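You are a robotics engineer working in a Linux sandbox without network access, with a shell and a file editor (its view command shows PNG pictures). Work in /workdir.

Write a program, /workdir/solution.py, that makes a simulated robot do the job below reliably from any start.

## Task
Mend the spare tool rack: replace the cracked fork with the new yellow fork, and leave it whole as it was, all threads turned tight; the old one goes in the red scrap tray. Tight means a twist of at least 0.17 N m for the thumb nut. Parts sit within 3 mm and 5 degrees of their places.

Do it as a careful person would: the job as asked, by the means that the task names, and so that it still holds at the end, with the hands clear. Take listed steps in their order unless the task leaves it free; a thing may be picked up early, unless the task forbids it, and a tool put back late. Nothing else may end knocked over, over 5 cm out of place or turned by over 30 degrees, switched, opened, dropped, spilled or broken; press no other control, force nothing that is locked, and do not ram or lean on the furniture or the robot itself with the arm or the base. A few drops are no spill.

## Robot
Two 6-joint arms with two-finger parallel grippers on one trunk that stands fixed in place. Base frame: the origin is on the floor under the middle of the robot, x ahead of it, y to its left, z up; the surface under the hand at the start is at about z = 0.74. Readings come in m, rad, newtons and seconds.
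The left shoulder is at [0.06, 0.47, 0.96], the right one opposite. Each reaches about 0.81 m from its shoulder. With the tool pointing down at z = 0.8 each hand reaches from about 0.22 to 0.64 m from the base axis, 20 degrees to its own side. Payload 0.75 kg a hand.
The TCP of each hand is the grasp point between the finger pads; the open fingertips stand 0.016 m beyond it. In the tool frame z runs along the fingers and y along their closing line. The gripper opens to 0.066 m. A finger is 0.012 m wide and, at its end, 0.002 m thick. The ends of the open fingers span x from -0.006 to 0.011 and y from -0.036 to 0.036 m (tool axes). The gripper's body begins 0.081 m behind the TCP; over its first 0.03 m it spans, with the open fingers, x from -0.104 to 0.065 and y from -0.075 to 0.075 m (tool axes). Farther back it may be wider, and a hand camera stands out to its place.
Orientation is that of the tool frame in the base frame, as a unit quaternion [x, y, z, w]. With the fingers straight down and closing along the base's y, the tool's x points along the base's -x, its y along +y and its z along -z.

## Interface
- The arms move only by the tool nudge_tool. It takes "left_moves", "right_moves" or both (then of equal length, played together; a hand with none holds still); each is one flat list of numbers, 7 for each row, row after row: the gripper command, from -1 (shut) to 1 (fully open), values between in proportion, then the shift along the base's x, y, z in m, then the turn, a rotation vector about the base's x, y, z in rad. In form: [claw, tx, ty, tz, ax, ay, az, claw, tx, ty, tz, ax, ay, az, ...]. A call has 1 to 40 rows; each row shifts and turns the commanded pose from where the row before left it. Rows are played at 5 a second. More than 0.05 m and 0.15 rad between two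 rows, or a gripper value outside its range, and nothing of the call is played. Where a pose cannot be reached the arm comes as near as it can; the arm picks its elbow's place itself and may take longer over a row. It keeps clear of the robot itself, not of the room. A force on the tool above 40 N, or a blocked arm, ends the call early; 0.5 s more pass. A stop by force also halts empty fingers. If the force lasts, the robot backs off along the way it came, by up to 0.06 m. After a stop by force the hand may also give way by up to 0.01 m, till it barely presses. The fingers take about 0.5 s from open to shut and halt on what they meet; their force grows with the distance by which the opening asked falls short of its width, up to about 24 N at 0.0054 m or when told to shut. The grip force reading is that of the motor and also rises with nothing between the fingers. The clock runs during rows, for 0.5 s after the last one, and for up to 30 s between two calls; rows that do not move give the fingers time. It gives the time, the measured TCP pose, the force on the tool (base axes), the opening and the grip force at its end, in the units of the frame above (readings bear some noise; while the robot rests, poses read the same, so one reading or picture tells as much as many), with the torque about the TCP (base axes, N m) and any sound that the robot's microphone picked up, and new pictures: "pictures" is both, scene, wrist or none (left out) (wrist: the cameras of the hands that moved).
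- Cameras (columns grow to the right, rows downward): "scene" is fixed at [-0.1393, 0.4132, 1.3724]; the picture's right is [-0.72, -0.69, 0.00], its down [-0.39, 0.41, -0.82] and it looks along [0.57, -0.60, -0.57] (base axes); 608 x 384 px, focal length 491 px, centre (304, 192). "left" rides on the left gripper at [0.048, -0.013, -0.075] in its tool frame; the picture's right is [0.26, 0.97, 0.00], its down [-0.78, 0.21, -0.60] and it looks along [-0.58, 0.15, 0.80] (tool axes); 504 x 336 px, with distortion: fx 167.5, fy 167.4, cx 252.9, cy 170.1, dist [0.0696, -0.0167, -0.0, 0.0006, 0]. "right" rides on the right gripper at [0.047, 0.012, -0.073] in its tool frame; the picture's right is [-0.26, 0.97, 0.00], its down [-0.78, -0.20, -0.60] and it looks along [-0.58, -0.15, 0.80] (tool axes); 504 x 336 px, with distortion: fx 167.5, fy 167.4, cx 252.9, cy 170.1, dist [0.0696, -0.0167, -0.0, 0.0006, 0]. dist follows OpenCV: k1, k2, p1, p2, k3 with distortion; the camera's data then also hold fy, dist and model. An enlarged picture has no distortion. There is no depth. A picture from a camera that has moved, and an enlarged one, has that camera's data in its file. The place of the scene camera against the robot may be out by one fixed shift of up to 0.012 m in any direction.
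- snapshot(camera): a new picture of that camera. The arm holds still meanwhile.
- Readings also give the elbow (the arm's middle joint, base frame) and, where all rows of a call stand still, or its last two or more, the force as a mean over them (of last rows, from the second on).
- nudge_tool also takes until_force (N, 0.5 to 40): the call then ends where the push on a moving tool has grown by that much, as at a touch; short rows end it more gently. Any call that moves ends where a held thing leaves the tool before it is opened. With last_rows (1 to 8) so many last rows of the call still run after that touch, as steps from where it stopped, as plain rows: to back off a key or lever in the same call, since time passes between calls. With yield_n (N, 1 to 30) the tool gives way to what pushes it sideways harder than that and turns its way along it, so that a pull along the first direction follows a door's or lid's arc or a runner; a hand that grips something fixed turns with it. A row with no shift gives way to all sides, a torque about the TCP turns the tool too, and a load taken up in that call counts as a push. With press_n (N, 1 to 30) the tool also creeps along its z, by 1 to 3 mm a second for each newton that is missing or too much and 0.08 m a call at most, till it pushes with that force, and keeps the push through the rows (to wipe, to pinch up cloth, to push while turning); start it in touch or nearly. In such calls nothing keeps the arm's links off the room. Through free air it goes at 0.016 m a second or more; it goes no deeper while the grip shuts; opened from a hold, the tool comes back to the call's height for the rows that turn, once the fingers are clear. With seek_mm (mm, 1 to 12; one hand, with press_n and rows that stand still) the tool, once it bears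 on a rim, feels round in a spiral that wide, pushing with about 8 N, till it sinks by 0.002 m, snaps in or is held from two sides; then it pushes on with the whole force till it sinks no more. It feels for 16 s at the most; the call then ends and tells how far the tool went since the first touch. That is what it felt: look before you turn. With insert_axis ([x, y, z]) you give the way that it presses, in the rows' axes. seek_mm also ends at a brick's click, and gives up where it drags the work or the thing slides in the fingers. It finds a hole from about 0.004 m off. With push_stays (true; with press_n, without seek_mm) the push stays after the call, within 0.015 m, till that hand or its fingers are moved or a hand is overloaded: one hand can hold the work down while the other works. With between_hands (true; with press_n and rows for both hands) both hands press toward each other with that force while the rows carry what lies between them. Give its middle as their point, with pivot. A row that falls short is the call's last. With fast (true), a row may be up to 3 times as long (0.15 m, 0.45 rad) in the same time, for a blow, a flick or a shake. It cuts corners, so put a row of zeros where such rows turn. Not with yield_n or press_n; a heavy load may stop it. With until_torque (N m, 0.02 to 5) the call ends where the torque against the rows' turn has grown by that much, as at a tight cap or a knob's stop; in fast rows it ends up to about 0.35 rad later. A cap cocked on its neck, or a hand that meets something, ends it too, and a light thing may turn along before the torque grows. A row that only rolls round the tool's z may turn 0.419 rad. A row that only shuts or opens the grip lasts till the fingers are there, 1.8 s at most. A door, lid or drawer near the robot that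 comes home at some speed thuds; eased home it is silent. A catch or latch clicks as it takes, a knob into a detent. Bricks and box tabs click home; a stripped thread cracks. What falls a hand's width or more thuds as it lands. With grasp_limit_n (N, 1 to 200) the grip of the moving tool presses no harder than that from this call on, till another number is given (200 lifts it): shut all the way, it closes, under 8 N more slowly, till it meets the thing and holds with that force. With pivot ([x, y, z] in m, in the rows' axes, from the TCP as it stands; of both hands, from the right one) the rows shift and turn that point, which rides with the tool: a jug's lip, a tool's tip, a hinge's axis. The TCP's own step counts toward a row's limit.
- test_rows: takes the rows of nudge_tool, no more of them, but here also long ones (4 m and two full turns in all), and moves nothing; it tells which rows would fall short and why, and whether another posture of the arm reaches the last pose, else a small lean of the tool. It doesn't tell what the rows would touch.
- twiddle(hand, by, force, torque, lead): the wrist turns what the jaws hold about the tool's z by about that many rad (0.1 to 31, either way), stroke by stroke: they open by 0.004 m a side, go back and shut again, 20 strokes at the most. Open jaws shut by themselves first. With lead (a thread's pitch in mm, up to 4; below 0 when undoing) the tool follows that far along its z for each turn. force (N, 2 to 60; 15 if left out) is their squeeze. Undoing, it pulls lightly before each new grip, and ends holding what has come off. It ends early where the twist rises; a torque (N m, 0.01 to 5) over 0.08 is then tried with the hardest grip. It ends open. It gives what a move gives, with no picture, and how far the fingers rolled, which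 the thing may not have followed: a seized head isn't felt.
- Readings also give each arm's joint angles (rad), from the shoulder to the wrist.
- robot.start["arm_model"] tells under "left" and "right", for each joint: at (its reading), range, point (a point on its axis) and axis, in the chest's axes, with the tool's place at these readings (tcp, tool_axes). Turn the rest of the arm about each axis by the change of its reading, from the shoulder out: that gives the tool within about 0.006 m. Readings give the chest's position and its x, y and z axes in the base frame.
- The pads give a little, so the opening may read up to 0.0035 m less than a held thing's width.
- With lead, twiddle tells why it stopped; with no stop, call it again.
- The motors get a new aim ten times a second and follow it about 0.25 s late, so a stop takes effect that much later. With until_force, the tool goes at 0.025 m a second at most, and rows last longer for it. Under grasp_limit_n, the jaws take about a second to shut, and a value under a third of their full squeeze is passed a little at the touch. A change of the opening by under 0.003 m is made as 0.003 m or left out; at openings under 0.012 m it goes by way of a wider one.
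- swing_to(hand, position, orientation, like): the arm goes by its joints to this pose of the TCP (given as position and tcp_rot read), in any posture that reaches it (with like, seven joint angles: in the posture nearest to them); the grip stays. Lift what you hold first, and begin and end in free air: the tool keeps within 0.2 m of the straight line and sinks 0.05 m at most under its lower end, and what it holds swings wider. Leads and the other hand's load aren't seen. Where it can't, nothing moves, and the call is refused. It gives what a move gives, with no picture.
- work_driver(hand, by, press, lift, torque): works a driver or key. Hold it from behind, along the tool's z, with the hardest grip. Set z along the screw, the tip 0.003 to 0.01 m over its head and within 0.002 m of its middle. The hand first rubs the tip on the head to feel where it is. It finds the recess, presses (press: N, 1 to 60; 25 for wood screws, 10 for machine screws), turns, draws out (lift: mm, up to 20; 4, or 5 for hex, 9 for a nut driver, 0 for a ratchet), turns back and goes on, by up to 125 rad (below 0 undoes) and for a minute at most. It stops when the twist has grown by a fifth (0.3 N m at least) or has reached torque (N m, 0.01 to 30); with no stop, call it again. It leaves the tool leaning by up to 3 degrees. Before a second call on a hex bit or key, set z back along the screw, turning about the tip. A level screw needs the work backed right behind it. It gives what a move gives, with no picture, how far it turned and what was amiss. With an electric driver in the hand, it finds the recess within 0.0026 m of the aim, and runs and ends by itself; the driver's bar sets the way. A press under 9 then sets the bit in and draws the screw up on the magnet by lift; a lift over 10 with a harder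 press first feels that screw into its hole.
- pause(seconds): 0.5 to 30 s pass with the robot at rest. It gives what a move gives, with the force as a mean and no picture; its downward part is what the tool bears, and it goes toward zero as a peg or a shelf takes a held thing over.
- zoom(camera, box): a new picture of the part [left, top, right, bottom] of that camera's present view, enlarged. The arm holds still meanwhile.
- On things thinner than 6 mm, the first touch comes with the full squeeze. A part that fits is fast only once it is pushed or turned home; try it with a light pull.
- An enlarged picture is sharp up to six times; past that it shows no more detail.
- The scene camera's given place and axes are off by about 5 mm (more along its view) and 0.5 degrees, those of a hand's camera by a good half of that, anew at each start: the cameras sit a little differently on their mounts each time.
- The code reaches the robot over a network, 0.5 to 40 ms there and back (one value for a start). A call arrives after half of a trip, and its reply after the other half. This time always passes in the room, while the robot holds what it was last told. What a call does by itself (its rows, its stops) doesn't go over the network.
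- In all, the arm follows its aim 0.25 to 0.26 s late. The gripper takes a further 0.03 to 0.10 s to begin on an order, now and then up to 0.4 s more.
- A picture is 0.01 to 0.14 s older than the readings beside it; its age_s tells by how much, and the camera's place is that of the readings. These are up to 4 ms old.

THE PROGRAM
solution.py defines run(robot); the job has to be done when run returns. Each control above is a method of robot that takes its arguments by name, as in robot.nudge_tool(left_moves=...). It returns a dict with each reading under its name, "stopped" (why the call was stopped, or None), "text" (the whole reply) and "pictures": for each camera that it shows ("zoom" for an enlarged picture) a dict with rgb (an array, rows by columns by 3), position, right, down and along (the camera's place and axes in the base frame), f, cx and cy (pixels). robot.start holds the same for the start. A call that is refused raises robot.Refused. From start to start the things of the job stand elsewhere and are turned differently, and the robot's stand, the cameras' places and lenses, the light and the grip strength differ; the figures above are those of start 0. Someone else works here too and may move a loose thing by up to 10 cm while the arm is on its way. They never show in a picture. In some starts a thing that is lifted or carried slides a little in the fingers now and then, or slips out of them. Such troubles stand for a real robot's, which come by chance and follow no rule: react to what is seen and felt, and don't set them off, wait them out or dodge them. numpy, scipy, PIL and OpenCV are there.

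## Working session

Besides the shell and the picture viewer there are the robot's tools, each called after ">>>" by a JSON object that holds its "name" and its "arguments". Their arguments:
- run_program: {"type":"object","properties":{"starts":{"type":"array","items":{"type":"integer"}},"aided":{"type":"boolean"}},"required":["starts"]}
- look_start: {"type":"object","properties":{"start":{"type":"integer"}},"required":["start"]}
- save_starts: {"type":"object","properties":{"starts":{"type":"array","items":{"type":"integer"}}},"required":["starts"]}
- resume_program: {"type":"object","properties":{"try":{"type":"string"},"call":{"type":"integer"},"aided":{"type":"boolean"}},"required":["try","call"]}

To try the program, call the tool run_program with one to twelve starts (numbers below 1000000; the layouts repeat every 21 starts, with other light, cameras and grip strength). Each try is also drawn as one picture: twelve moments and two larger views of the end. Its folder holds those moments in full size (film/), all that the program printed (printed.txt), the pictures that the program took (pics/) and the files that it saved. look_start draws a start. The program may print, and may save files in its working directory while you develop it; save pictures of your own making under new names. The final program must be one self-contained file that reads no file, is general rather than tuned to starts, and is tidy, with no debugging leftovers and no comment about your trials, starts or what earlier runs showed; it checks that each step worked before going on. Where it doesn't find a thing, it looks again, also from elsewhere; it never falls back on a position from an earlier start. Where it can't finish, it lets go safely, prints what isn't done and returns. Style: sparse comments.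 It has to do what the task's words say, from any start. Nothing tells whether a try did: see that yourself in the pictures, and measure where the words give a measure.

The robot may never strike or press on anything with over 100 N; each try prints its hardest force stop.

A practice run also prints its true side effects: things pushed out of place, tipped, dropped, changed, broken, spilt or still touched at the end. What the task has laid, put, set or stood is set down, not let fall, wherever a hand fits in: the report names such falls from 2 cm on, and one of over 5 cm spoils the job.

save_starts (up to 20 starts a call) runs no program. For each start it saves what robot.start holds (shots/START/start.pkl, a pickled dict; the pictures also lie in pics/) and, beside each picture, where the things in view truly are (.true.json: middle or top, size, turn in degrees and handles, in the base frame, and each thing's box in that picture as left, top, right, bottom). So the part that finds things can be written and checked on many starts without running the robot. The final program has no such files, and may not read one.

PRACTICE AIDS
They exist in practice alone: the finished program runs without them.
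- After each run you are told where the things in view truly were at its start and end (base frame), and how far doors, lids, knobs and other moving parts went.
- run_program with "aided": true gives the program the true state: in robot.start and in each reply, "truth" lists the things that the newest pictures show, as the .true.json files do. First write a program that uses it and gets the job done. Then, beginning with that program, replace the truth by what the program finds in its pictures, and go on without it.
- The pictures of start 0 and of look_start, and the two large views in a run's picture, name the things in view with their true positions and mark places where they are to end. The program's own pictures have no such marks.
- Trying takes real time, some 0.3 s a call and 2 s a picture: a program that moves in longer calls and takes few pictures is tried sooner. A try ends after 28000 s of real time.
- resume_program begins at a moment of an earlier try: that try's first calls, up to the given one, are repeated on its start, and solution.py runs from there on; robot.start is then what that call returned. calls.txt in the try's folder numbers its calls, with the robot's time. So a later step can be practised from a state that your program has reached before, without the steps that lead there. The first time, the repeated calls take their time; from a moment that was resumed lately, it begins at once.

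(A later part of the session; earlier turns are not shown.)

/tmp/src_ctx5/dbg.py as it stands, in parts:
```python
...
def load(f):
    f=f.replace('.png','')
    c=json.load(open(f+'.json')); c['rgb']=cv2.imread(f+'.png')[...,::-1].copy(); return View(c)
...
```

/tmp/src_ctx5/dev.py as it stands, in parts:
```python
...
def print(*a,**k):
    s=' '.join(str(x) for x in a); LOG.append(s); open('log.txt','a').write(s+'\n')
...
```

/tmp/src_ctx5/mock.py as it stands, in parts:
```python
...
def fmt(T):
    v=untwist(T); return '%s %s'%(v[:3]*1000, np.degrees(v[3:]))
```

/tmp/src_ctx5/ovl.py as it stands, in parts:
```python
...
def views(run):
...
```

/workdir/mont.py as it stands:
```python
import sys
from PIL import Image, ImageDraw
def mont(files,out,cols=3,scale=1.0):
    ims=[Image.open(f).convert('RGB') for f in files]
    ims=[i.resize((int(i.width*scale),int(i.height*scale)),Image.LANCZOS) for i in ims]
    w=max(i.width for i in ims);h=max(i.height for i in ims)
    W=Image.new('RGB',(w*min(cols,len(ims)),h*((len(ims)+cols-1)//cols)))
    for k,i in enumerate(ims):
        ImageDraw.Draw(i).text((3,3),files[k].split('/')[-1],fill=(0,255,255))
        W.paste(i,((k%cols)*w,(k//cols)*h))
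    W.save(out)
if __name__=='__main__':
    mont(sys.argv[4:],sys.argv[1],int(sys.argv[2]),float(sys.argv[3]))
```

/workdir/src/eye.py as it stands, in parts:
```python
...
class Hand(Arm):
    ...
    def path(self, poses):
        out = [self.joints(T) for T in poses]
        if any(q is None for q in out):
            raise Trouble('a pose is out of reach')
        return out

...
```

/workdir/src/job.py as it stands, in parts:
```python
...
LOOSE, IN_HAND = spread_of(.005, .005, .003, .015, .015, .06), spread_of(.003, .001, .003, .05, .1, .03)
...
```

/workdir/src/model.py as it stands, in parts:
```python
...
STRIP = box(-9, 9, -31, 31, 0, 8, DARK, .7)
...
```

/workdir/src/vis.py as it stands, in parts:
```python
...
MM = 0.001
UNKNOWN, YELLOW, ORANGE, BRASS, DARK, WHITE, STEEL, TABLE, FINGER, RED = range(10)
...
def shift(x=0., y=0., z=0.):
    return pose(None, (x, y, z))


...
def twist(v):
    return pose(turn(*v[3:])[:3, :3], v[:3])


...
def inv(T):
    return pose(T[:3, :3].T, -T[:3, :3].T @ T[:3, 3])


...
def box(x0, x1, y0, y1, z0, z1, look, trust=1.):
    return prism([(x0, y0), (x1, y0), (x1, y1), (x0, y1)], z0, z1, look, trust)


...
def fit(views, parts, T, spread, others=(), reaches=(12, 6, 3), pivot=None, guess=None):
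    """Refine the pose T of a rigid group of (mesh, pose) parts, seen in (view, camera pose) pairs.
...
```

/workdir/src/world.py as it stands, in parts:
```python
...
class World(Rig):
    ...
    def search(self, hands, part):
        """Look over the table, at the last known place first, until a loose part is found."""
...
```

```bash
cd /workdir && grep -h -E "pulled|=== unscrew|lift |held " runs/032_start10[0-6]/log.txt | cut -c1-200 | head -90
```

```text
 65   175 lift      [ 0.3  1.1 -0.7] [0.1 0.  0. ] w13.7
 66   175 held      [ 0.   1.6 -1.1] [ 0.1 -0.  -0. ] w13.7 | [-164.3  -55.6  -91.2] [   1.     0.6 -100. ] | ['[-160.1  -53.   -89. ] yaw -100 tilt 0']
=== unscrew_thumb call 112 t 248
160   466 pulled    [-1.2  0.3  7.7] [ 0.3  0.  -0. ] w19.5 | [ 0.  22.  30.2] [0. 0. 0.] | ['[-1.  22.6 39. ] yaw -7 tilt 1']
162   469 lift      [-1.6  1.4  3.2] [ 0.3  0.  -0. ] w19.5
163   469 held      [-1.9  2.6  3.1] [ 0.4  0.2 -0.1] w19.5 | [-3.8 24.7 54.2] [0.5 0.5 0. ] | ['[-3.2 23.3 55. ] yaw -7 tilt 1']
=== unscrew_thumb call 183 t 509
265   774 pulled    [-1.4 -3.   7.3] [0.2 0.5 0.6] w19.5 | [  0.  -22.   30.2] [0. 0. 0.] | ['[ -1.7 -26.2  38. ] yaw -5 tilt 1']
267   777 lift      [-2.  -2.2  0.8] [0.4 0.7 0.6] w19.5
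268   777 held      [-2.4 -0.9  0.4] [0.4 0.8 0.6] w19.5 | [ -4.7 -27.   49.1] [-0.1  1.6  1.2] | ['[ -3.9 -28.3  51. ] yaw -4 tilt 1']
383  1025 lift      [ 0.9 -0.2  3.6] [-0.3  0.3 -0.7] w61.2
384  1025 held      [1.1 0.5 3.7] [-0.2  0.2 -0.7] w61.2 | [-0.7  0.4 47.1] [ 1.7 -4.   1.5] | ['[ 1.1 -0.7 44. ] yaw -180 tilt 1']
428  1106 lift      [-0.1 -0.1  0. ] [ 0.2 -0.  -0.8] w63.2
429  1106 held      [0.2 0.6 0. ] [ 0.3 -0.  -0.8] w63.2 | [-17.6   0.7  39.2] [ 0.1  0.4 -1.3] | ['[-18.   0.  40.] yaw -2 tilt 0']
 61   135 lift      [-1.   1.  -1.7] [0.4 0.4 0.1] w63.6
 62   135 held      [-0.6  1.4 -1.7] [0.3 0.3 0. ] w63.6 | [-156.3  182.3  -89.3] [ -0.2  -0.3 -42.1] | ['[-155.  181.  -90.] yaw -42 tilt 0']
=== unscrew_thumb call 116 t 232
205   514 pulled    [-0.3  1.1  6.9] [-0.1 -0.2  0.2] w19.9 | [ 0.  22.  30.2] [0. 0. 0.] | ['[ 0. 23. 38.] yaw 92 tilt 7']
207   517 lift      [ 0.3 -0.3  0.5] [-0.4 -0.1 -0.4] w19.9
208   517 held      [ 0.3 -0.   0.8] [-0.4 -0.2 -0.4] w19.9 | [-1.5 24.1 50.5] [ 0.  -0.4 -0.2] | ['[ 0. 23. 51.] yaw 92 tilt 7']
=== unscrew_thumb call 227 t 550
318   826 pulled    [-0.7 -0.6  3.9] [-0.2 -0.   0.4] w19.5 | [  0.  -22.   30.2] [0. 0. 0.] | ['[ -1. -22.  34.] yaw -21 tilt 2']
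320   828 lift      [-0.8 -0.8 -1.2] [-0.4  0.2  0.3] w19.5
321   828 held      [-1.1 -0.8 -1. ] [-0.4  0.   0.3] w19.5 | [ -2.9 -22.7  46.1] [-0.6 -0.   0.7] | ['[ -2. -23.  46.] yaw -21 tilt 1']
367   908 lift      [-1.3 -0.9 -0.2] [0.3 0.7 0.5] w61.2
368   908 held      [-1.3 -1.1 -0.1] [0.3 0.8 0.5] w61.2 | [-1.3 -1.5 39.9] [0.3 0.8 0.5] | ['[-1. -2. 40.] yaw -180 tilt 1']
413   983 lift      [-1. -0. -0.] [-0.1  0.3  0.6] w63.2
414   983 held      [-0.8 -0.1 -0.2] [-0.   0.4  0.6] w63.2 | [-18.9  -0.4  39.6] [0.1 1.1 0.6] | ['[-19.  -1.  41.] yaw 0 tilt 0']
109   220 lift      [-0.8 -0.8 -1.3] [-0.2  0.2 -0.3] w63.2
110   220 held      [-1.4 -0.5 -1.7] [-0.1  0.3 -0.1] w63.2 | [-114.2   30.4  -91.6] [  -0.4   -0.5 -132.6] | ['[-112.   34.  -90.] yaw -132 tilt 0']
=== unscrew_thumb call 164 t 321
238   566 pulled    [ 0.1  0.8 11.8] [ 0.1 -0.   0. ] w19.5 | [ 0.  22.  30.2] [0. 0. 0.] | ['[ 0. 23. 42.] yaw -22 tilt 4']
240   568 lift      [-0.4 -0.1  6.1] [ 0.2 -0.1 -0. ] w19.5
241   568 held      [-0.7  0.6  6.6] [ 0.3 -0.2  0. ] w19.5 | [-0.8 24.1 61. ] [-1.  -0.5 -0.1] | ['[ 0. 23. 61.] yaw -22 tilt 4']
=== unscrew_thumb call 259 t 606
488  1060 pulled    [0.3 1.3 4.6] [ 0.7  0.3 -0.5] w19.5 | [  0.  -22.   30.2] [0. 0. 0.] | ['[  1. -20.  35.] yaw 52 tilt 4']
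490  1062 lift      [ 0.   2.1 -0.4] [ 0.2  0.4 -0.2] w19.5
491  1062 held      [-0.3  2.6 -0.1] [ 0.3  0.5 -0.1] w19.5 | [  0.3 -17.9  46.5] [-0.9  3.3 -0.9] | ['[  1. -18.  47.] yaw 52 tilt 4']
529  1121 lift      [0.4 0.8 0.3] [ 0.5  0.  -0.1] w60.8
530  1121 held      [0.5 0.8 0.6] [0.5 0.  0. ] w60.8 | [-4.   0.6 40.5] [-0.3 -9.3 -0.6] | ['[ 0.  1. 40.] yaw -180 tilt 0']
568  1194 lift      [  0.6  -3.8 -20.5] [-0.5  1.4 -0.2] w55.8
570  1197 lift      [  1.2  -3.  -20.5] [-0.7  1.6 -0.2] w55.4
572  1200 lift      [  1.2  -3.4 -18.3] [-1.3  1.3  0.6] w55.8
 74   170 lift      [-0.3  2.3 -2.2] [ 0.5  0.2 -0.1] w13.8
 75   170 held      [-0.1  2.1 -2.5] [ 0.6  0.3 -0.1] w13.8 | [-122.1   96.9  -92. ] [ -0.6   2.4 -39.4] | ['[-125.   95.  -91.] yaw -42 tilt 0']
=== unscrew_thumb call 132 t 274
220   542 pulled    [ 0.1  0.2 12.2] [ 0.5 -0.5  0.2] w19.5 | [ 0.  22.  30.2] [0. 0. 0.] | ['[ 0. 22. 44.] yaw -17 tilt 4']
222   545 lift      [1.  0.4 7.4] [ 0.1 -0.3 -0.3] w19.5
223   545 held      [0.4 0.7 7.9] [ 0.3 -0.4 -0.3] w19.5 | [ 0.4 23.3 63.7] [ 1.2 -0.8 -0. ] | ['[ 1. 22. 65.] yaw -17 tilt 5']
=== unscrew_thumb call 239 t 577
372   924 pulled    [ 1.5 -1.4  7. ] [0.2 0.  0. ] w19.5 | [  0.  -22.   30.2] [0. 0. 0.] | ['[  1. -24.  38.] yaw -20 tilt 6']
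374   926 lift      [ 1.8 -0.8  2.2] [ 0.1 -0.1 -0. ] w19.5
375   926 held      [ 1.7 -0.5  2.4] [ 0.2 -0.2  0. ] w19.5 | [  2.5 -23.5  52.4] [ 0.3 -0.   0. ] | ['[  3. -24.  53.] yaw -20 tilt 6']
436  1020 lift      [-0.6  0.  -3.2] [-0.4  0.2  0.4] w61.0
437  1020 held      [-0.4 -0.5 -3. ] [-0.4  0.1  0.4] w61.0 | [-0.4 -0.7 37. ] [-0.4  0.1  0.4] | ['[ 0. -1. 37.] yaw -180 tilt 0']
472  1080 lift      [-0.6 -0.6 -2.7] [-0.3  0.1  0.6] w63.0
473  1080 held      [-0.1 -0.8 -2.3] [-0.4  0.1  0.6] w63.0 | [-18.5  -1.1  37.2] [-0.3  0.7  0.4] | ['[-19.  -1.  38.] yaw 0 tilt 0']
=== unscrew_thumb call 80 t 181
128   394 pulled    [-0.7 -0.7  7.5] [0.2 0.4 0.2] w19.5 | [ 0.  22.  30.2] [0. 0. 0.] | ['[ 0. 21. 38.] yaw -7 tilt 1']
130   396 lift      [ 0.4 -1.7  3.2] [-0.   0.2  0.3] w19.5
131   396 held      [ 1.5 -1.3  3.1] [0.3 0.3 0.2] w19.5 | [ 0.3 19.6 53.6] [0.4 0.6 0.5] | ['[ 0. 20. 54.] yaw -7 tilt 1']
=== unscrew_thumb call 146 t 426
203   657 pulled    [ 0.9 -1.7 25.6] [-1.1  0.4  0.7] w19.5 | [  0.  -22.   30.2] [0. 0. 0.] | ['[  1. -24.  56.] yaw -9 tilt 3']
205   659 lift      [-1.2 -1.7 -2.5] [0.5 2.  0.6] w19.5
206   659 held      [-0.3 -1.6 -2.5] [0.7 1.9 0.5] w19.5 | [  0.2 -25.4  64.4] [-1.5  2.7  1.3] | ['[  0. -25.  66.] yaw -8 tilt 4']
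385   934 lift      [ 0.8 -0.9  2.5] [ 0.1 -0.2 -0.6] w61.0
386   934 held      [ 0.6 -0.6  2.4] [ 0.2 -0.3 -0.5] w61.0 | [ 0.6 -1.7 42.4] [ 0.2 -0.3 -0.5] | ['[ 1. -1. 43.] yaw -180 tilt 0']
424   996 lift      [ 0.  -0.1  1.5] [-0.1  0.1 -0.5] w63.1
425   996 held      [ 0.2 -0.1  1.2] [-0.   0.  -0.6] w63.1 | [-17.2   0.4  39.8] [ 0.   1.3 -0.2] | ['[-18.   1.  42.] yaw 0 tilt 0']
456  1049 lift      [0.7 0.  1.4] [ 0.  -0.3  0.1] w63.1
457  1049 held      [0.2 2.  1.2] [-0.  -0.1 -0.1] w63.1 | [-98.3 222.8 -85.7] [  -1.1   -0.6 -126.3] | ['[-98. 221. -87.] yaw -127 tilt 0']
506  1130 lift      [-1.1  2.  -0.9] [0.6 0.3 0.1] w61.0
507  1130 held      [-0.1  2.4 -1.4] [0.8 0.2 0.1] w61.0 | [-160.8  140.1  -90.7] [ 0.4  1.2 39.7] | ['[-162.  140.  -90.] yaw -140 tilt 1']
560  1205 lift      [ 1.4 -0.8  0. ] [ 0.1  0.1 -0.7] w19.5
561  1205 held      [ 2.2  1.4 -0.2] [ 0.1  0.3 -0.7] w19.5 | [-182.7   80.5  -85.1] [  0.8   0.3 119.4] | ['[-181.   79.  -85.] yaw 112 tilt 1']
588  1260 pulled    [-0.4  0.   0.2] [ 0.1  0.1 -0. ] w19.5 | [-1.7 20.6 28.4] [  0.8  -0.3 179.5] | ['[ 0. 22. 30.] yaw 172 tilt 0']
590  1262 pulled    [-0.1  0.1  4.1] [ 0.3  0.2 -0.1] w19.5 | [-1.4 20.7 32.3] [  1.   -0.6 179.4] | ['[ 0. 22. 30.] yaw 172 tilt 0']
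622  1311 pulled    [-0.7 -0.3  3. ] [ 0.2  0.3 -0.1] w19.2 | [-3.  19.2 32.2] [  0.5   0.1 179.3] | ['[ 0. 22. 30.] yaw 172 tilt 0']
624  1313 pulled    [-0.3 -0.1  4.3] [ 0.2  0.4 -0.3] w19.2 | [-2.6 19.4 33.5] [  0.7   0.2 179.1] | ['[ 0. 22. 30.] yaw 172 tilt 0']
left hand: stopped in row 1 (left hand): the held thing left the tool; the commanded pose is now the measured one
```

```bash
cd /workdir && grep -n -B22 -A6 "^203 " runs/032_start106/log.txt | cut -c1-200; grep -n -B14 -A30 "^588 " runs/032_start106/log.txt | cut -c1-200
```

```text
80-178   500 ready     [-0.4  0.5  0.4] [-0.   0.2  0.3] w34.5
81-179   506 turned    [-1.6 -1.   0.3] [0.2 0.8 0.7] w19.5
82-181   516 ready     [ 0.2 -0.6  1.3] [-0.1 -0.1  0.6] w34.5
83-182   522 turned    [-1.3 -0.4  1.4] [0.2 0.7 0.6] w19.5
84-183   531 ready     [-0.3  0.2  1.1] [ 0.2 -0.2  0.1] w34.5
85-184   537 turned    [-1.5 -0.7  0.8] [0.3 1.  0.5] w19.5
86-185   546 ready     [0.1 0.2 0.7] [-0.1 -0.4  0.3] w34.5
87-186   552 turned    [-1.5 -1.2  0.2] [0.3 1.2 0.4] w19.5
88-187   560 ready     [-0.4 -0.5  0.4] [ 0.2 -0.3  0.3] w34.5
89-188   566 turned    [-1.4 -0.3  0.4] [0.5 1.2 0.8] w19.5
90-189   575 ready     [-0.2 -0.6  0.8] [-0.1 -0.2 -0.1] w34.5
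91-190   581 turned    [-1.4 -0.6  0.7] [0.3 1.1 0.6] w19.5
92-191   589 ready     [ 0.4 -0.5  1.4] [-0.1 -0.4  0.4] w34.5
93-192   595 turned    [-1.5 -0.7  1. ] [0.4 1.2 0.7] w19.5
94-193   604 ready     [0.1 0.1 0.3] [-0.1 -0.4  0.2] w34.5
95-194   610 turned    [-1.8 -1.1  0.2] [0.1 1.1 0.8] w19.5
96-197   621 ready     [ 0.7 -0.6  0.1] [-0.1 -0.5  0.4] w34.5
97-198   627 turned    [-1.8 -0.9  0.1] [0.3 1.9 0.8] w19.5
98-199   635 ready     [ 0.7 -0.   0.5] [ 0.1 -0.3  0.3] w34.5
99-200   641 turned    [-1.8 -1.1  0.8] [0.4 1.8 0.7] w19.5
100-201   650 ready     [ 0.6 -0.3 -0.2] [-0.2 -0.2  0.3] w34.5
101-202   656 turned    [-1.3 -1.  -0.1] [0.6 1.5 1.1] w19.5
102:203   657 pulled    [ 0.9 -1.7 25.6] [-1.1  0.4  0.7] w19.5 | [  0.  -22.   30.2] [0. 0. 0.] | ['[  1. -24.  56.] yaw -9 tilt 3']
103-205   659 lift      [-1.2 -1.7 -2.5] [0.5 2.  0.6] w19.5
104-    measure 206 thumb nut 0.97 [-0.3 -0.1 -1.7] [-1.   0.4  0. ]
105-206   659 held      [-0.3 -1.6 -2.5] [0.7 1.9 0.5] w19.5 | [  0.2 -25.4  64.4] [-1.5  2.7  1.3] | ['[  0. -25.  66.] yaw -8 tilt 4']
106-=== park_thumb call 207 t 659
107-    measure 211 thumb nut 1.00 [-0.   1.  -0.9] [-1.   0.6  0.1]
108-221   695 set True  [ 5.4 -7.1 -0.8] [-2.  -1.2  1. ] w19.6
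191-=== tighten_thumb call 542 t 1178
192-    measure 545 thumb nut 0.98 [-0.1  0.2  0. ] [ 0. -0.  0.]
193-    measure 548 thumb nut 1.00 [0.2 0.  0. ] [ 0. -0.  0.]
194-    measure 554 thumb nut 1.00 [-0.3  0.2  0. ] [ 0.  0. -0.]
195-557  1202 down      [0.5 0.5 0.2] [ 0.2 -0.1  0. ] w34.1 | [-183.8   78.6  -98.1] [ -0.    0.  120.1] | ['[-182.   77.  -98.] yaw 113 tilt 0']
196-560  1205 lift      [ 1.4 -0.8  0. ] [ 0.1  0.1 -0.7] w19.5
197-    measure 561 thumb nut 1.00 [0.4 1.  1.2] [ 0.2 -0.2 -0. ]
198-561  1205 held      [ 2.2  1.4 -0.2] [ 0.1  0.3 -0.7] w19.5 | [-182.7   80.5  -85.1] [  0.8   0.3 119.4] | ['[-181.   79.  -85.] yaw 112 tilt 1']
199-    look 566 0.70 [-0.1 -0.1 -0.1] [ 0.1 -0.1 -0. ]
200-    look 573 0.74 [-0.2 -0.3  0.1] [ 0.1 -0.  -0. ]
201-    measure 574 thumb nut 1.00 [0. 0. 0.] [ 0. -0. -0.]
202-580  1249 over      [-0.2  0.5 -1.1] [ 0.2  0.3 -0.1] w19.5 | [-0.2 22.5 37.9] [  0.1   0.4 -60.5] | ['[-1. 23. 39.] yaw -68 tilt 1']
203-585  1255 probe     [  0.5  -0.1 -10.4] [-0.2 -0.2 -0.4] w19.5 | [ 0.5 21.9 28.6] [ -0.1  -0.3 -60.8] | ['[ 0. 22. 30.] yaw -68 tilt 0']
204-587  1259 turned    [-0.9 -0.3 -1. ] [ 0.4  0.5 -0.1] w19.5
205:588  1260 pulled    [-0.4  0.   0.2] [ 0.1  0.1 -0. ] w19.5 | [-1.7 20.6 28.4] [  0.8  -0.3 179.5] | ['[ 0. 22. 30.] yaw 172 tilt 0']
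206-590  1262 pulled    [-0.1  0.1  4.1] [ 0.3  0.2 -0.1] w19.5 | [-1.4 20.7 32.3] [  1.   -0.6 179.4] | ['[ 0. 22. 30.] yaw 172 tilt 0']
207-    look 599 0.72 [-0.  -0.4 -0.1] [ 0.1 -0.1 -0. ]
208-    measure 600 thumb nut 0.95 [-0.  -0.8 -2.5] [-0.5  0.2  0. ]
209-604  1290 over      [0.  0.2 0.3] [ 0.  -0.1  0.1] w19.5 | [ 0.  22.2 39.3] [  0.1  -0.  -60.3] | ['[ 1. 23. 38.] yaw -68 tilt 1']
210-608  1294 probe     [ 4.  -0.5 -5.7] [-0.6 -0.8  0. ] w19.5 | [ 4.  21.5 33.3] [ -0.1  -1.1 -60.3] | ['[ 3. 22. 34.] yaw -67 tilt 14']
211-    look 611 0.72 [-0.  -0.1  0. ] [ 0.2 -0.1 -0. ]
212-    measure 612 thumb nut 0.69 [0. 0. 0.] [-0. -0.  0.]
213-614  1300 over      [-0.5  0.2 -1.1] [ 0.2  0.2 -0.2] w19.5 | [-0.5 22.2 37.9] [  0.1   0.3 -60.6] | ['[-1. 23. 39.] yaw -67 tilt 15']
214-619  1305 probe     [ 2.  -0.6 -9.4] [-0.4 -0.7 -0.2] w19.5 | [ 2.1 21.4 29.6] [ -0.   -0.9 -60.6] | ['[ 0. 22. 30.] yaw -69 tilt 0']
215-621  1310 turned    [-1.8 -2.1  2.6] [-0.6  0.3 -0.2] w19.4
216-622  1311 pulled    [-0.7 -0.3  3. ] [ 0.2  0.3 -0.1] w19.2 | [-3.  19.2 32.2] [  0.5   0.1 179.3] | ['[ 0. 22. 30.] yaw 172 tilt 0']
217-624  1313 pulled    [-0.3 -0.1  4.3] [ 0.2  0.4 -0.3] w19.2 | [-2.6 19.4 33.5] [  0.7   0.2 179.1] | ['[ 0. 22. 30.] yaw 172 tilt 0']
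218-left hand: stopped in row 1 (left hand): the held thing left the tool; the commanded pose is now the measured one
219-    look 632 0.71 [ 0.1 -0.1 -0.1] [ 0.1 -0.1 -0. ]
220-    measure 633 thumb nut 0.44 [-2.6 -5.4 -2.8] [-0.1  0.1 -0. ]
221-641  1344 over      [ 1.3  0.4 -1.9] [ 0.1 -0.  -0.4] w0.0 | [ 1.3 22.4 37.1] [  0.1  -0.  -60.7] | ['[ 0. 22. 30.] yaw 174 tilt 0']
222-the thumb nut is not where it should be
223-    spot 646 thumb nut False
224-    spot 649 thumb nut False
225-    spot 652 thumb nut False
226-    spot 655 thumb nut False
227-    spot 658 thumb nut False
228-    spot 661 thumb nut False
229-    spot 664 thumb nut False
230-    spot 667 thumb nut False
231-    spot 670 thumb nut False
232-    spot 673 thumb nut False
233-    spot 676 thumb nut False
234-    spot 679 thumb nut False
235-    spot 682 thumb nut False
```

```bash
cd /workdir && sed -n 195,210p runs/032_start106/calls.txt | cut -c1-400
```

```text
195 618.1 s nudge_tool
196 619.5 s nudge_tool
197 620.8 s nudge_tool
198 626.8 s nudge_tool
199 635.4 s nudge_tool
200 641.4 s nudge_tool
201 649.8 s nudge_tool
202 655.8 s nudge_tool
203 657.1 s nudge_tool
204 657.1 s snapshot
205 659.3 s nudge_tool
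206 659.3 s zoom
207 659.6 s snapshot
208 669.7 s nudge_tool
209 678.2 s nudge_tool
210 679.6 s nudge_tool
```

```bash
cd /workdir && cat > /tmp/trims.py <<'E'
import pickle,glob,sys,re,numpy as np
np.set_printoptions(precision=0,suppress=True,linewidth=170)
for d in sorted(glob.glob('runs/032*')):
    fs=sorted(glob.glob(d+'/ck_*.pkl'),key=lambda f:int(re.search(r'ck_(\d+)',f).group(1)))
    for f in fs:
        if not re.search('unscrew|park_thumb|tighten|dismount_cr',f): continue
        n,st=pickle.load(open(f,'rb'))
        wi=st[0]['worker'][1]
        print(d[-3:],f.split('ck_')[1][:22].ljust(22),st[wi]['name'][0],st[wi]['trim'][0]*1000,st[wi]['trim'][1]*1000)
E
python3 /tmp/trims.py
```

```text
100 112_unscrew_thumb.pkl  l [-0.  4. -8.  0.  2. -4.] [-0.  8. -4.  3. -1.  0.]
100 164_park_thumb.pkl     l [-0. -2. -6. -2. -4. -4.] [11.  7.  1.  1. -1.  6.]
100 183_unscrew_thumb.pkl  l [ -0.   1. -15.  -2.  -4.  -4.] [11. 10. -2.  6. 11.  6.]
100 269_park_thumb.pkl     l [ 3.  0. -1. -8. -7. -4.] [18.  3.  3. -6. -1. 18.]
100 404_dismount_cracked.p l [-1.  2. -2. -2. -1. -1.] [ 9. 10. -3. -1. -2. 15.]
101 116_unscrew_thumb.pkl  r [ 0.  0.  3. -4.  2.  0.] [-0.  0. -1. -5. -1.  5.]
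101 209_park_thumb.pkl     r [  0. -10.  16.   2.  -6.  -1.] [ 7. -6. 16.  3. -5. 12.]
101 227_unscrew_thumb.pkl  r [ 0. -7.  8. -2. -6. -1.] [12. -1. 16.  3. -7. 18.]
101 322_park_thumb.pkl     r [  7.  -8.  18.   1. -18.  -1.] [  7.  -8.  18.   1. -18.  14.]
101 388_dismount_cracked.p r [  7.  -1.   7.  -4. -10.   2.] [ 15.   5.   8.   1. -10.  15.]
102 164_unscrew_thumb.pkl  r [ 1.  1. -3.  2.  6.  4.] [ 2.  2. -2. -3. -3. -1.]
102 242_park_thumb.pkl     r [ 1. -9. -2.  1. -2. -1.] [4. 1. 9. 1. 1. 3.]
102 259_unscrew_thumb.pkl  r [ 2. -7.  1. -0. -2.  3.] [ 5. -1.  5. -1. -1.  3.]
102 492_park_thumb.pkl     r [ 2. -5.  7. -9. -3.  3.] [ 6. -7.  6. -9. -6. 14.]
102 547_dismount_cracked.p r [ 3. -1.  1. -6.  3. 13.] [ 5. -4.  1. -3.  4. 12.]
105 132_unscrew_thumb.pkl  r [ 0. -0. -0.  2.  0. -0.] [ 0.  0. -1.  0. -2.  0.]
105 224_park_thumb.pkl     r [ -1. -13.  10.   2.  -0.  -0.] [-1. -2. 15. -2. -2.  2.]
105 239_unscrew_thumb.pkl  r [ -1. -13.   6.   2.  -0.  -3.] [ 1. -2. 15.  5.  3.  2.]
105 376_park_thumb.pkl     r [-7. -9. -5.  2.  7. -4.] [-1. -4.  1.  5.  7.  6.]
105 452_dismount_cracked.p r [-0. -0.  4.  2.  3. -4.] [ 1. -1. -4.  1. -2.  3.]
106 80_unscrew_thumb.pkl   l [-1. -0. -1.  2. -2. -2.] [-0. -1. -2.  2. -2.  0.]
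106 132_park_thumb.pkl     l [-1.  1.  2. -0. -1. -2.] [ 2.  1. -3.  1. -3.  4.]
106 146_unscrew_thumb.pkl  l [-1. -1.  2.  1. -1. -2.] [ 2.  1. -2.  1. -4.  5.]
106 207_park_thumb.pkl     l [  2.  -2. -11.  -9.  -7.  -2.] [ 5.  6. -2. -3.  9. 13.]
106 401_dismount_cracked.p l [ 1.  0.  0.  2. -2. -0.] [ 2.  9. -1. -0. -2. 13.]
106 542_tighten_thumb.pkl  l [ 1. -5. 11.  1. -1.  5.] [ 0.  1.  5. -3. -8.  6.]
110 75_unscrew_thumb.pkl   l [0. 1. 0. 0. 0. 3.] [-0.  0.  0. -3.  1.  0.]
110 168_park_thumb.pkl     l [ -4.   2.  13.   0. -18.  -3.] [ -3.  -2.  17.   0. -14.   0.]
110 187_unscrew_thumb.pkl  l [ -5.   5.  -2.  -2. -18.  -3.] [ -3.  14.  17.   2. -10.   0.]
```

```bash
cd /workdir && cat ov.py pic.py src/ovl.py; grep -n "measure.*clamp" runs/032*/log.txt | cut -c1-150
```

```text
import sys; sys.path.insert(0,'src')
from ovl import *
get=views(sys.argv[1]); ims=[]
for n in sys.argv[4:]:
    v,C,items,tip,n=get(int(n)); im=overlay(v,C,items,float(sys.argv[3])); cv2.putText(im,str(n),(4,14),0,.5,(255,255,0)); ims.append(im)
grid(ims,int(sys.argv[2]))
import sys,glob
from mont import mont
run,cols,scale=sys.argv[1],int(sys.argv[2]),float(sys.argv[3]); d=glob.glob(f'runs/{run}*')[0]
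calls=[l.split() for l in open(d+'/calls.txt')]
zs=[int(c[0]) for c in calls if c[3] in('zoom',)]; fs=sorted(glob.glob(d+'/pics/*_zoom.png'),key=lambda f:int(f.split('/')[-1].split('_')[0]))
zs=zs[len(zs)-len(fs):]
pick=[min(zip(zs,fs),key=lambda p:abs(p[0]-int(n))) for n in sys.argv[4:]]
print([(z,f.split('/')[-1]) for z,f in pick]); mont([f for _,f in pick],'pics/a.png',cols,scale)
import sys,glob,pickle
from dbg import *
def views(run):
    d=glob.glob(f'runs/{run}*')[0]; calls=[l.split() for l in open(d+'/calls.txt')]
    zs=[int(c[0]) for c in calls if c[3]=='zoom']; fs=sorted(glob.glob(d+'/pics/*_zoom.png'),key=lambda f:int(f.split('/')[-1].split('_')[0]))
    files=dict(zip(zs[len(zs)-len(fs):],fs)); cams=pickle.load(open(d+'/cams.pkl','rb'))
    def get(n):
        n=min((k for k in cams if k in files),key=lambda k:abs(k-n)); C,items,tip=cams[n]
        return load(files[n]),C,[(eval(k),L) for k,L in items],tip,n
    return get
runs/032_start100/log.txt:151:    measure 384 clamp strip 0.82 [-1.9  0.4  3.3] [ 1.8 -4.2  2.2]
runs/032_start100/log.txt:154:    measure 388 clamp strip 0.92 [ 2.4 -0.9 -5.1] [0.2 5.3 0.2]
runs/032_start100/log.txt:156:    measure 403 clamp strip 1.00 [-0.8  0.9 -0.7] [ 0.1  0.  -1.5]
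runs/032_start101/log.txt:138:    measure 368 clamp strip 0.54 [-0. -0. -0.] [-0. -0.  0.]
runs/032_start101/log.txt:141:    measure 372 clamp strip 0.98 [ 0.3 -0.1 -1.3] [-0.2  3.9 -0.4]
runs/032_start101/log.txt:143:    measure 387 clamp strip 1.00 [-0.4 -0.4 -0.1] [-0.  0. -0.]
runs/032_start102/log.txt:245:    measure 530 clamp strip 0.75 [-4.6  0.  -0.1] [-0.7 -9.3 -0.5]
runs/032_start102/log.txt:248:    measure 535 clamp strip 0.97 [ 3.3 -0.1 -0.5] [-0.3 13.3 -0.3]
runs/032_start102/log.txt:250:    measure 546 clamp strip 0.86 [3.6 1.3 0. ] [-0.3  0.5  2.3]
runs/032_start105/log.txt:186:    measure 437 clamp strip 0.89 [ 0. -0.  0.] [-0.  0.  0.]
runs/032_start105/log.txt:189:    measure 441 clamp strip 0.99 [ 0.4 -0.1 -0.5] [ 0.1  2.2 -0.1]
runs/032_start105/log.txt:191:    measure 451 clamp strip 0.98 [ 0.1 -0.5 -0.4] [ 0.  0. -0.]
runs/032_start106/log.txt:139:    measure 386 clamp strip 0.96 [ 0.  0. -0.] [ 0.  0. -0.]
runs/032_start106/log.txt:142:    measure 390 clamp strip 1.00 [ 1.2  0.1 -1.9] [-0.1  5.1  0.3]
runs/032_start106/log.txt:144:    measure 400 clamp strip 0.97 [-0.1 -0.3  0.1] [ 0.   0.  -0.7]
runs/032_start106/log.txt:176:    measure 490 clamp strip 0.93 [-0.1  0.3  0.1] [ 0.   0.  -0.1]
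runs/032_start106/log.txt:177:    measure 493 clamp strip 0.99 [ 0.4 -0.3  0.1] [ 0.  0. -0.]
runs/032_start106/log.txt:178:    measure 496 clamp strip 0.98 [0.2 0.  0.1] [ 0.  0. -0.]
runs/032_start106/log.txt:181:    measure 507 clamp strip 0.88 [-0.2 -0.  -0.8] [-0.1  1.4  0. ]
runs/032_start106/log.txt:185:    measure 518 clamp strip 0.94 [-0.  0. -0.] [-0.  0. -0.]
runs/032_start106/log.txt:189:    measure 541 clamp strip 1.00 [ 0.5 -0.9 -2.3] [ 0.   0.  -0.3]
```

```bash
cd /workdir && python3 ov.py 032_start102 2 1 530 535 && cp pics/a.png pics/b.png && python3 pic.py 032_start102 2 1 530 535 && python3 -c "
import cv2,numpy as np
a=cv2.imread('pics/a.png');b=cv2.imread('pics/b.png');b=cv2.resize(b,(a.shape[1],a.shape[0]));cv2.imwrite('pics/a.png',np.vstack([a,b]));print(a.shape)"
```

```text
[(530, '585_zoom.png'), (535, '590_zoom.png')]
(332, 1008, 3)
```

View /workdir/pics/a.png

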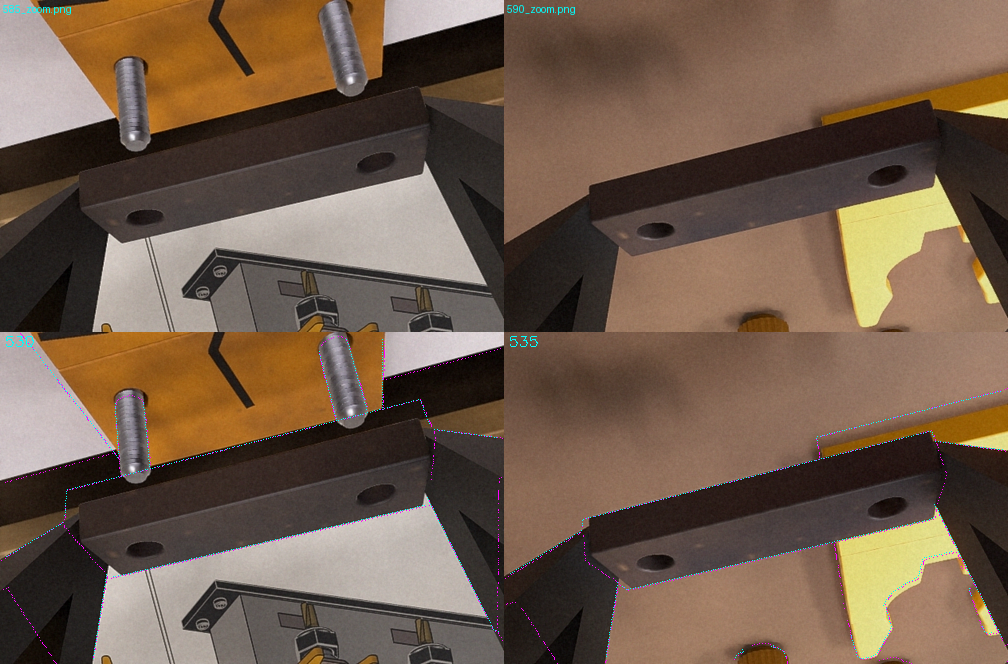

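```bash
cd /workdir && cat > /tmp/t.py <<'E'
import sys; sys.path.insert(0,'src')
from ovl import *
get=views('032_start102'); v,C,items,tip,n=get(530)
print(v.w,v.h,C[:3,3])
def bp(u,w,z):
    d=C[:3,:3]@np.array([(u-v.c[0])/v.f,(w-v.c[1])/v.f,1]); return (C[:3,3]+d*(z-C[2,3])/d[2])*1000
for z in (-.099,-.05,-.02,0): print(z,bp(2,195,z),bp(502,68,z),bp(2,148,z),bp(502,15,z))
E
python3 /tmp/t.py; python3 -c "
import json
for c in ('scene','left','right'):
  for t in json.load(open('shots/0/pics/000_%s.true.json'%c))['things']: print(c,{k:t[k] for k in t if k!='box'})" | grep -v -E "thumb|holder|fork|strip" | cut -c1-220 | sort -u -k2 | head -30
```

```text
504 332 [-0.09123177  0.01149929  0.0916791 ]
-0.099 [ 195.84211682 -187.28068503  -99.        ] [195.96712444 126.74739858 -99.        ] [ 149.98114601 -156.15972089  -99.        ] [150.87946923 117.92450331 -99.        ]
-0.05 [ 122.07094711 -136.19895378  -50.        ] [122.16383074  97.13137157 -50.        ] [  87.99515645 -113.07533819  -50.        ] [ 88.66263194  90.57575081 -50.        ]
-0.02 [  76.90492484 -104.92442445  -20.        ] [ 76.97814073  78.99911013 -20.        ] [ 50.0445506  -86.69714471 -20.        ] [ 50.57069074  73.83161662 -20.        ]
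0 [ 46.79424333 -84.07473822   0.        ] [46.85434738 66.91093584  0.        ] [ 24.74414669 -69.11168239   0.        ] [25.17606328 62.6688605   0.        ]
```

View /workdir/start0/pics/000_scene.png

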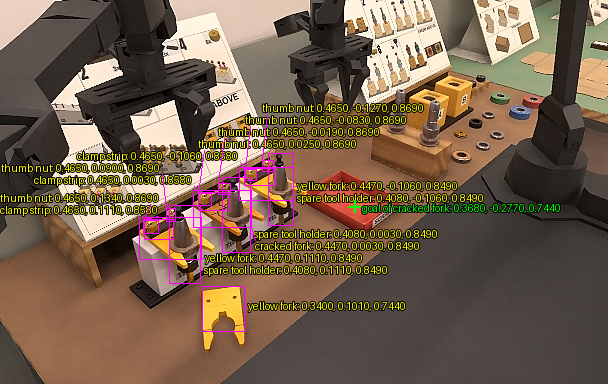

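```bash
cd /workdir && cat > /tmp/t.py <<'E'
import sys; sys.path.insert(0,'src')
from ovl import *
from job import *
from mock import fmt
SHADE=box(25,50,-154,154,-2,-1,DARK,0)
for run,call,corr in (('032_start102',530,([-4.6,0,-.1],[-.7,-9.3,-.5])),('032_start100',384,([-1.9,.4,3.3],[1.8,-4.2,2.2])),('032_start101',368,([0]*3,[0]*3)),('032_start105',437,([0]*3,[0]*3)),('032_start106',386,([0]*3,[0]*3)),('032_start106',518,([0]*3,[0]*3))):
    v,C,items,tip,n=views(run)(call)
    k=[i for i,(m,L) in enumerate(items) if m is STRIP or (len(m.verts)==8 and m.look==DARK and abs(m.verts[:,1].max()-.031)<1e-4)][-1]
    T=items[k][1]; others=items[:k]+items[k+1:]
    g=shift(0,0,.0045); T0=T@g@inv(twist(np.r_[np.array(corr[0])*MM,np.radians(corr[1])]))@inv(g)
    for extra in ([],[(SHADE,np.eye(4))]):
        out=[]
        for scale,reaches in [(1e-6,(4,)),(.05,(8,4,3)),(1,(30,16,8,4,3))]:
            G,share,_=fit([(v,C)],[(items[k][0],np.eye(4))],T0,IN_HAND*scale,others+extra,reaches,inv(T0)@tip)
            out.append('%.2f %s'%(share,fmt(inv(T0@g)@G@g)))
        print(run,n,len(extra),' | '.join(out))
E
python3 /tmp/t.py; grep -h "held.*yaw -1[78]" runs/032_start10[0126]/log.txt | cut -c1-200
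```

```text
032_start102 530 0 0.05 [-0. -0. -0.] [-0. -0.  0.] | 0.47 [-0.4  0.  -1. ] [-0.3  0.4 -0. ] | 0.75 [-4.6  0.  -0.1] [-0.7 -9.3 -0.6]
032_start102 530 1 0.00 [-0. -0.  0.] [ 0. -0.  0.] | 0.93 [-0.4  0.  -1. ] [-0.3  0.4 -0. ] | 0.97 [-0.6  0.2 -1.2] [-0.3 -1.8  0.2]
032_start100 384 0 0.42 [ 0. -0. -0.] [-0. -0.  0.] | 0.34 [ 0.2 -0.   0. ] [-0. -0.  0.] | 0.82 [-1.9  0.4  3.3] [ 1.8 -4.2  2.2]
032_start100 384 1 0.44 [ 0. -0. -0.] [-0. -0.  0.] | 0.36 [ 0.2 -0.   0. ] [-0.1 -0.   0. ] | 0.86 [-1.9  0.4  3.3] [ 1.8 -4.2  2.2]
032_start101 368 0 0.54 [-0. -0. -0.] [-0. -0.  0.] | 0.54 [-0.1  0.  -0.2] [ 0.2 -0.1 -0.1] | 0.48 [2.  0.1 2.8] [ 0.2 -0.8 -0.1]
032_start101 368 1 0.96 [-0. -0. -0.] [-0. -0.  0.] | 0.96 [-0.1  0.  -0.2] [ 0.2 -0.1 -0.1] | 0.97 [ 0.2 -0.1 -0.8] [ 0.2 -0.3 -0.2]
032_start105 437 0 0.89 [ 0. -0.  0.] [-0.  0.  0.] | 0.96 [ 0.4  0.  -0.3] [ 0.1  1.1 -0.1] | 0.95 [ 0.6 -0.1 -0.6] [1.  3.1 0.5]
032_start105 437 1 0.92 [ 0. -0.  0.] [-0.  0.  0.] | 0.98 [ 0.4  0.  -0.3] [ 0.1  1.1 -0.1] | 0.98 [ 0.6 -0.1 -0.6] [1.  3.1 0.5]
032_start106 386 0 0.96 [ 0.  0. -0.] [ 0.  0. -0.] | 0.93 [ 0.4 -0.  -0.5] [-0.2  1.1  0.1] | 0.97 [ 1.2  0.2 -1.4] [-0.4  0.5  0.1]
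032_start106 386 1 0.98 [ 0.  0. -0.] [ 0.  0. -0.] | 0.94 [ 0.4 -0.  -0.5] [-0.2  1.1  0.1] | 0.98 [ 1.1  0.2 -1.4] [-0.4  0.5  0.1]
032_start106 518 0 0.94 [-0.  0. -0.] [-0.  0. -0.] | 0.92 [ 0.4  0.  -0.2] [-0.1  1.1  0. ] | 0.89 [-6.2  0.   8.1] [ -0.2 -11.6   0. ]
032_start106 518 1 0.99 [-0.  0. -0.] [-0.  0. -0.] | 0.98 [ 0.4  0.  -0.2] [-0.1  1.1  0. ] | 0.95 [-6.1 -0.1  8. ] [ -0.3 -11.8  -0.1]
384  1025 held      [1.1 0.5 3.7] [-0.2  0.2 -0.7] w61.2 | [-0.7  0.4 47.1] [ 1.7 -4.   1.5] | ['[ 1.1 -0.7 44. ] yaw -180 tilt 1']
368   908 held      [-1.3 -1.1 -0.1] [0.3 0.8 0.5] w61.2 | [-1.3 -1.5 39.9] [0.3 0.8 0.5] | ['[-1. -2. 40.] yaw -180 tilt 1']
530  1121 held      [0.5 0.8 0.6] [0.5 0.  0. ] w60.8 | [-4.   0.6 40.5] [-0.3 -9.3 -0.6] | ['[ 0.  1. 40.] yaw -180 tilt 0']
386   934 held      [ 0.6 -0.6  2.4] [ 0.2 -0.3 -0.5] w61.0 | [ 0.6 -1.7 42.4] [ 0.2 -0.3 -0.5] | ['[ 1. -1. 43.] yaw -180 tilt 0']
```

```bash
cd /workdir && python3 ov.py 032_start100 2 1 384 388 && cp pics/a.png pics/b.png && python3 pic.py 032_start100 2 1 384 388 && python3 -c "
import cv2,numpy as np
a=cv2.imread('pics/a.png');b=cv2.imread('pics/b.png');b=cv2.resize(b,(a.shape[1],a.shape[0]));cv2.imwrite('pics/a.png',np.vstack([a,b]));print(a.shape)"
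```

```text
[(384, '433_zoom.png'), (388, '437_zoom.png')]
(332, 1008, 3)
```

View /workdir/pics/a.png

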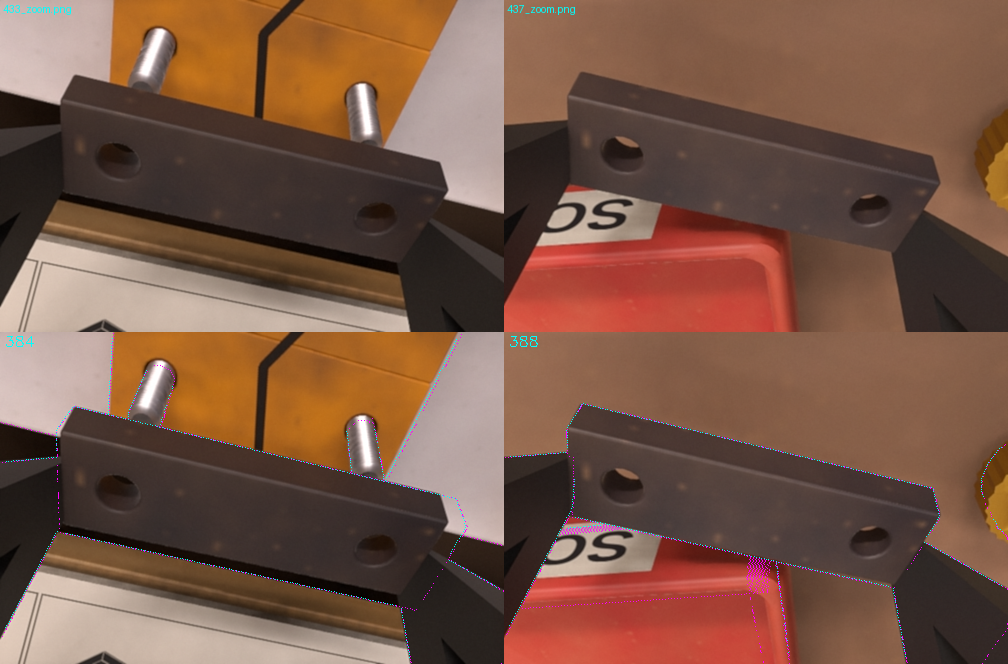

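```bash
cd /workdir && cat > /tmp/t2.py <<'E'
import sys; sys.path.insert(0,'src')
from ovl import *
np.set_printoptions(precision=1,suppress=True)
for run,call,pts in (('032_start102',530,((2,195),(502,68))),('032_start100',384,((60,199),(398,272)))):
    v,C,items,tip,n=views(run)(call)
    def bp(u,w,z):
        d=C[:3,:3]@np.array([(u-v.c[0])/v.f,(w-v.c[1])/v.f,1]); return (C[:3,3]+d*(z-C[2,3])/d[2])*1000
    for z in (-.1,-.06,-.04,-.02,0): print(z,[bp(*p,z) for p in pts])
E
python3 /tmp/t2.py
```

```text
-0.1 [array([ 197.3, -188.3, -100. ]), array([ 197.5,  127.4, -100. ])]
-0.06 [array([ 137.1, -146.6,  -60. ]), array([137.2, 103.2, -60. ])]
-0.04 [array([ 107. , -125.8,  -40. ]), array([107.1,  91.1, -40. ])]
-0.02 [array([  76.9, -104.9,  -20. ]), array([ 77.,  79., -20.])]
0 [array([ 46.8, -84.1,   0. ]), array([46.9, 66.9,  0. ])]
-0.1 [array([ 148.3,  -75.1, -100. ]), array([ 147.3,  114.3, -100. ])]
-0.06 [array([111.3, -63.2, -60. ]), array([110.5,  91.7, -60. ])]
-0.04 [array([ 92.8, -57.2, -40. ]), array([ 92.1,  80.4, -40. ])]
-0.02 [array([ 74.2, -51.3, -20. ]), array([ 73.7,  69.1, -20. ])]
0 [array([ 55.7, -45.3,  -0. ]), array([55.2, 57.8,  0. ])]
```

```bash
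cd /workdir && sed -i 's/SHADE=box.*/SHADE=box(25,74,-200,200,-105,-15,DARK,0)/; s/for extra in (\[\],/for extra in (/; s/np.eye(4))\]):/np.eye(4))],):/' /tmp/t.py && python3 /tmp/t.py
```

```text
032_start102 530 1 0.00 [-0. -0.  0.] [ 0. -0.  0.] | 0.93 [-0.4  0.  -1. ] [-0.3  0.4 -0. ] | 0.97 [-0.6  0.2 -1.2] [-0.3 -1.8  0.2]
032_start100 384 1 0.75 [ 0. -0. -0.] [-0. -0.  0.] | 0.62 [ 0.2 -0.   0. ] [-0.1 -0.   0. ] | 0.92 [ 0.6  0.  -0.9] [-0.9 -0.4  0.8]
032_start101 368 1 0.96 [-0. -0. -0.] [-0. -0.  0.] | 0.96 [-0.1  0.  -0.2] [ 0.2 -0.1 -0.1] | 0.97 [ 0.2 -0.1 -0.8] [ 0.2 -0.3 -0.2]
032_start105 437 1 0.92 [ 0. -0.  0.] [-0.  0.  0.] | 0.98 [ 0.4  0.  -0.3] [ 0.1  1.1 -0.1] | 0.98 [ 0.6 -0.1 -0.6] [1.  3.1 0.5]
032_start106 386 1 0.96 [ 0. -0.  0.] [ 0.  0. -0.] | 0.84 [ 0.2 -0.   0.1] [-0.2  0.   0.1] | 0.96 [ 1.1  0.2 -1.3] [-0.5 -0.5  0. ]
032_start106 518 1 0.99 [-0.  0. -0.] [-0.  0. -0.] | 0.98 [ 0.4  0.  -0.2] [-0.1  1.1  0. ] | 0.95 [-6.1 -0.1  8. ] [ -0.3 -11.8  -0.1]
```

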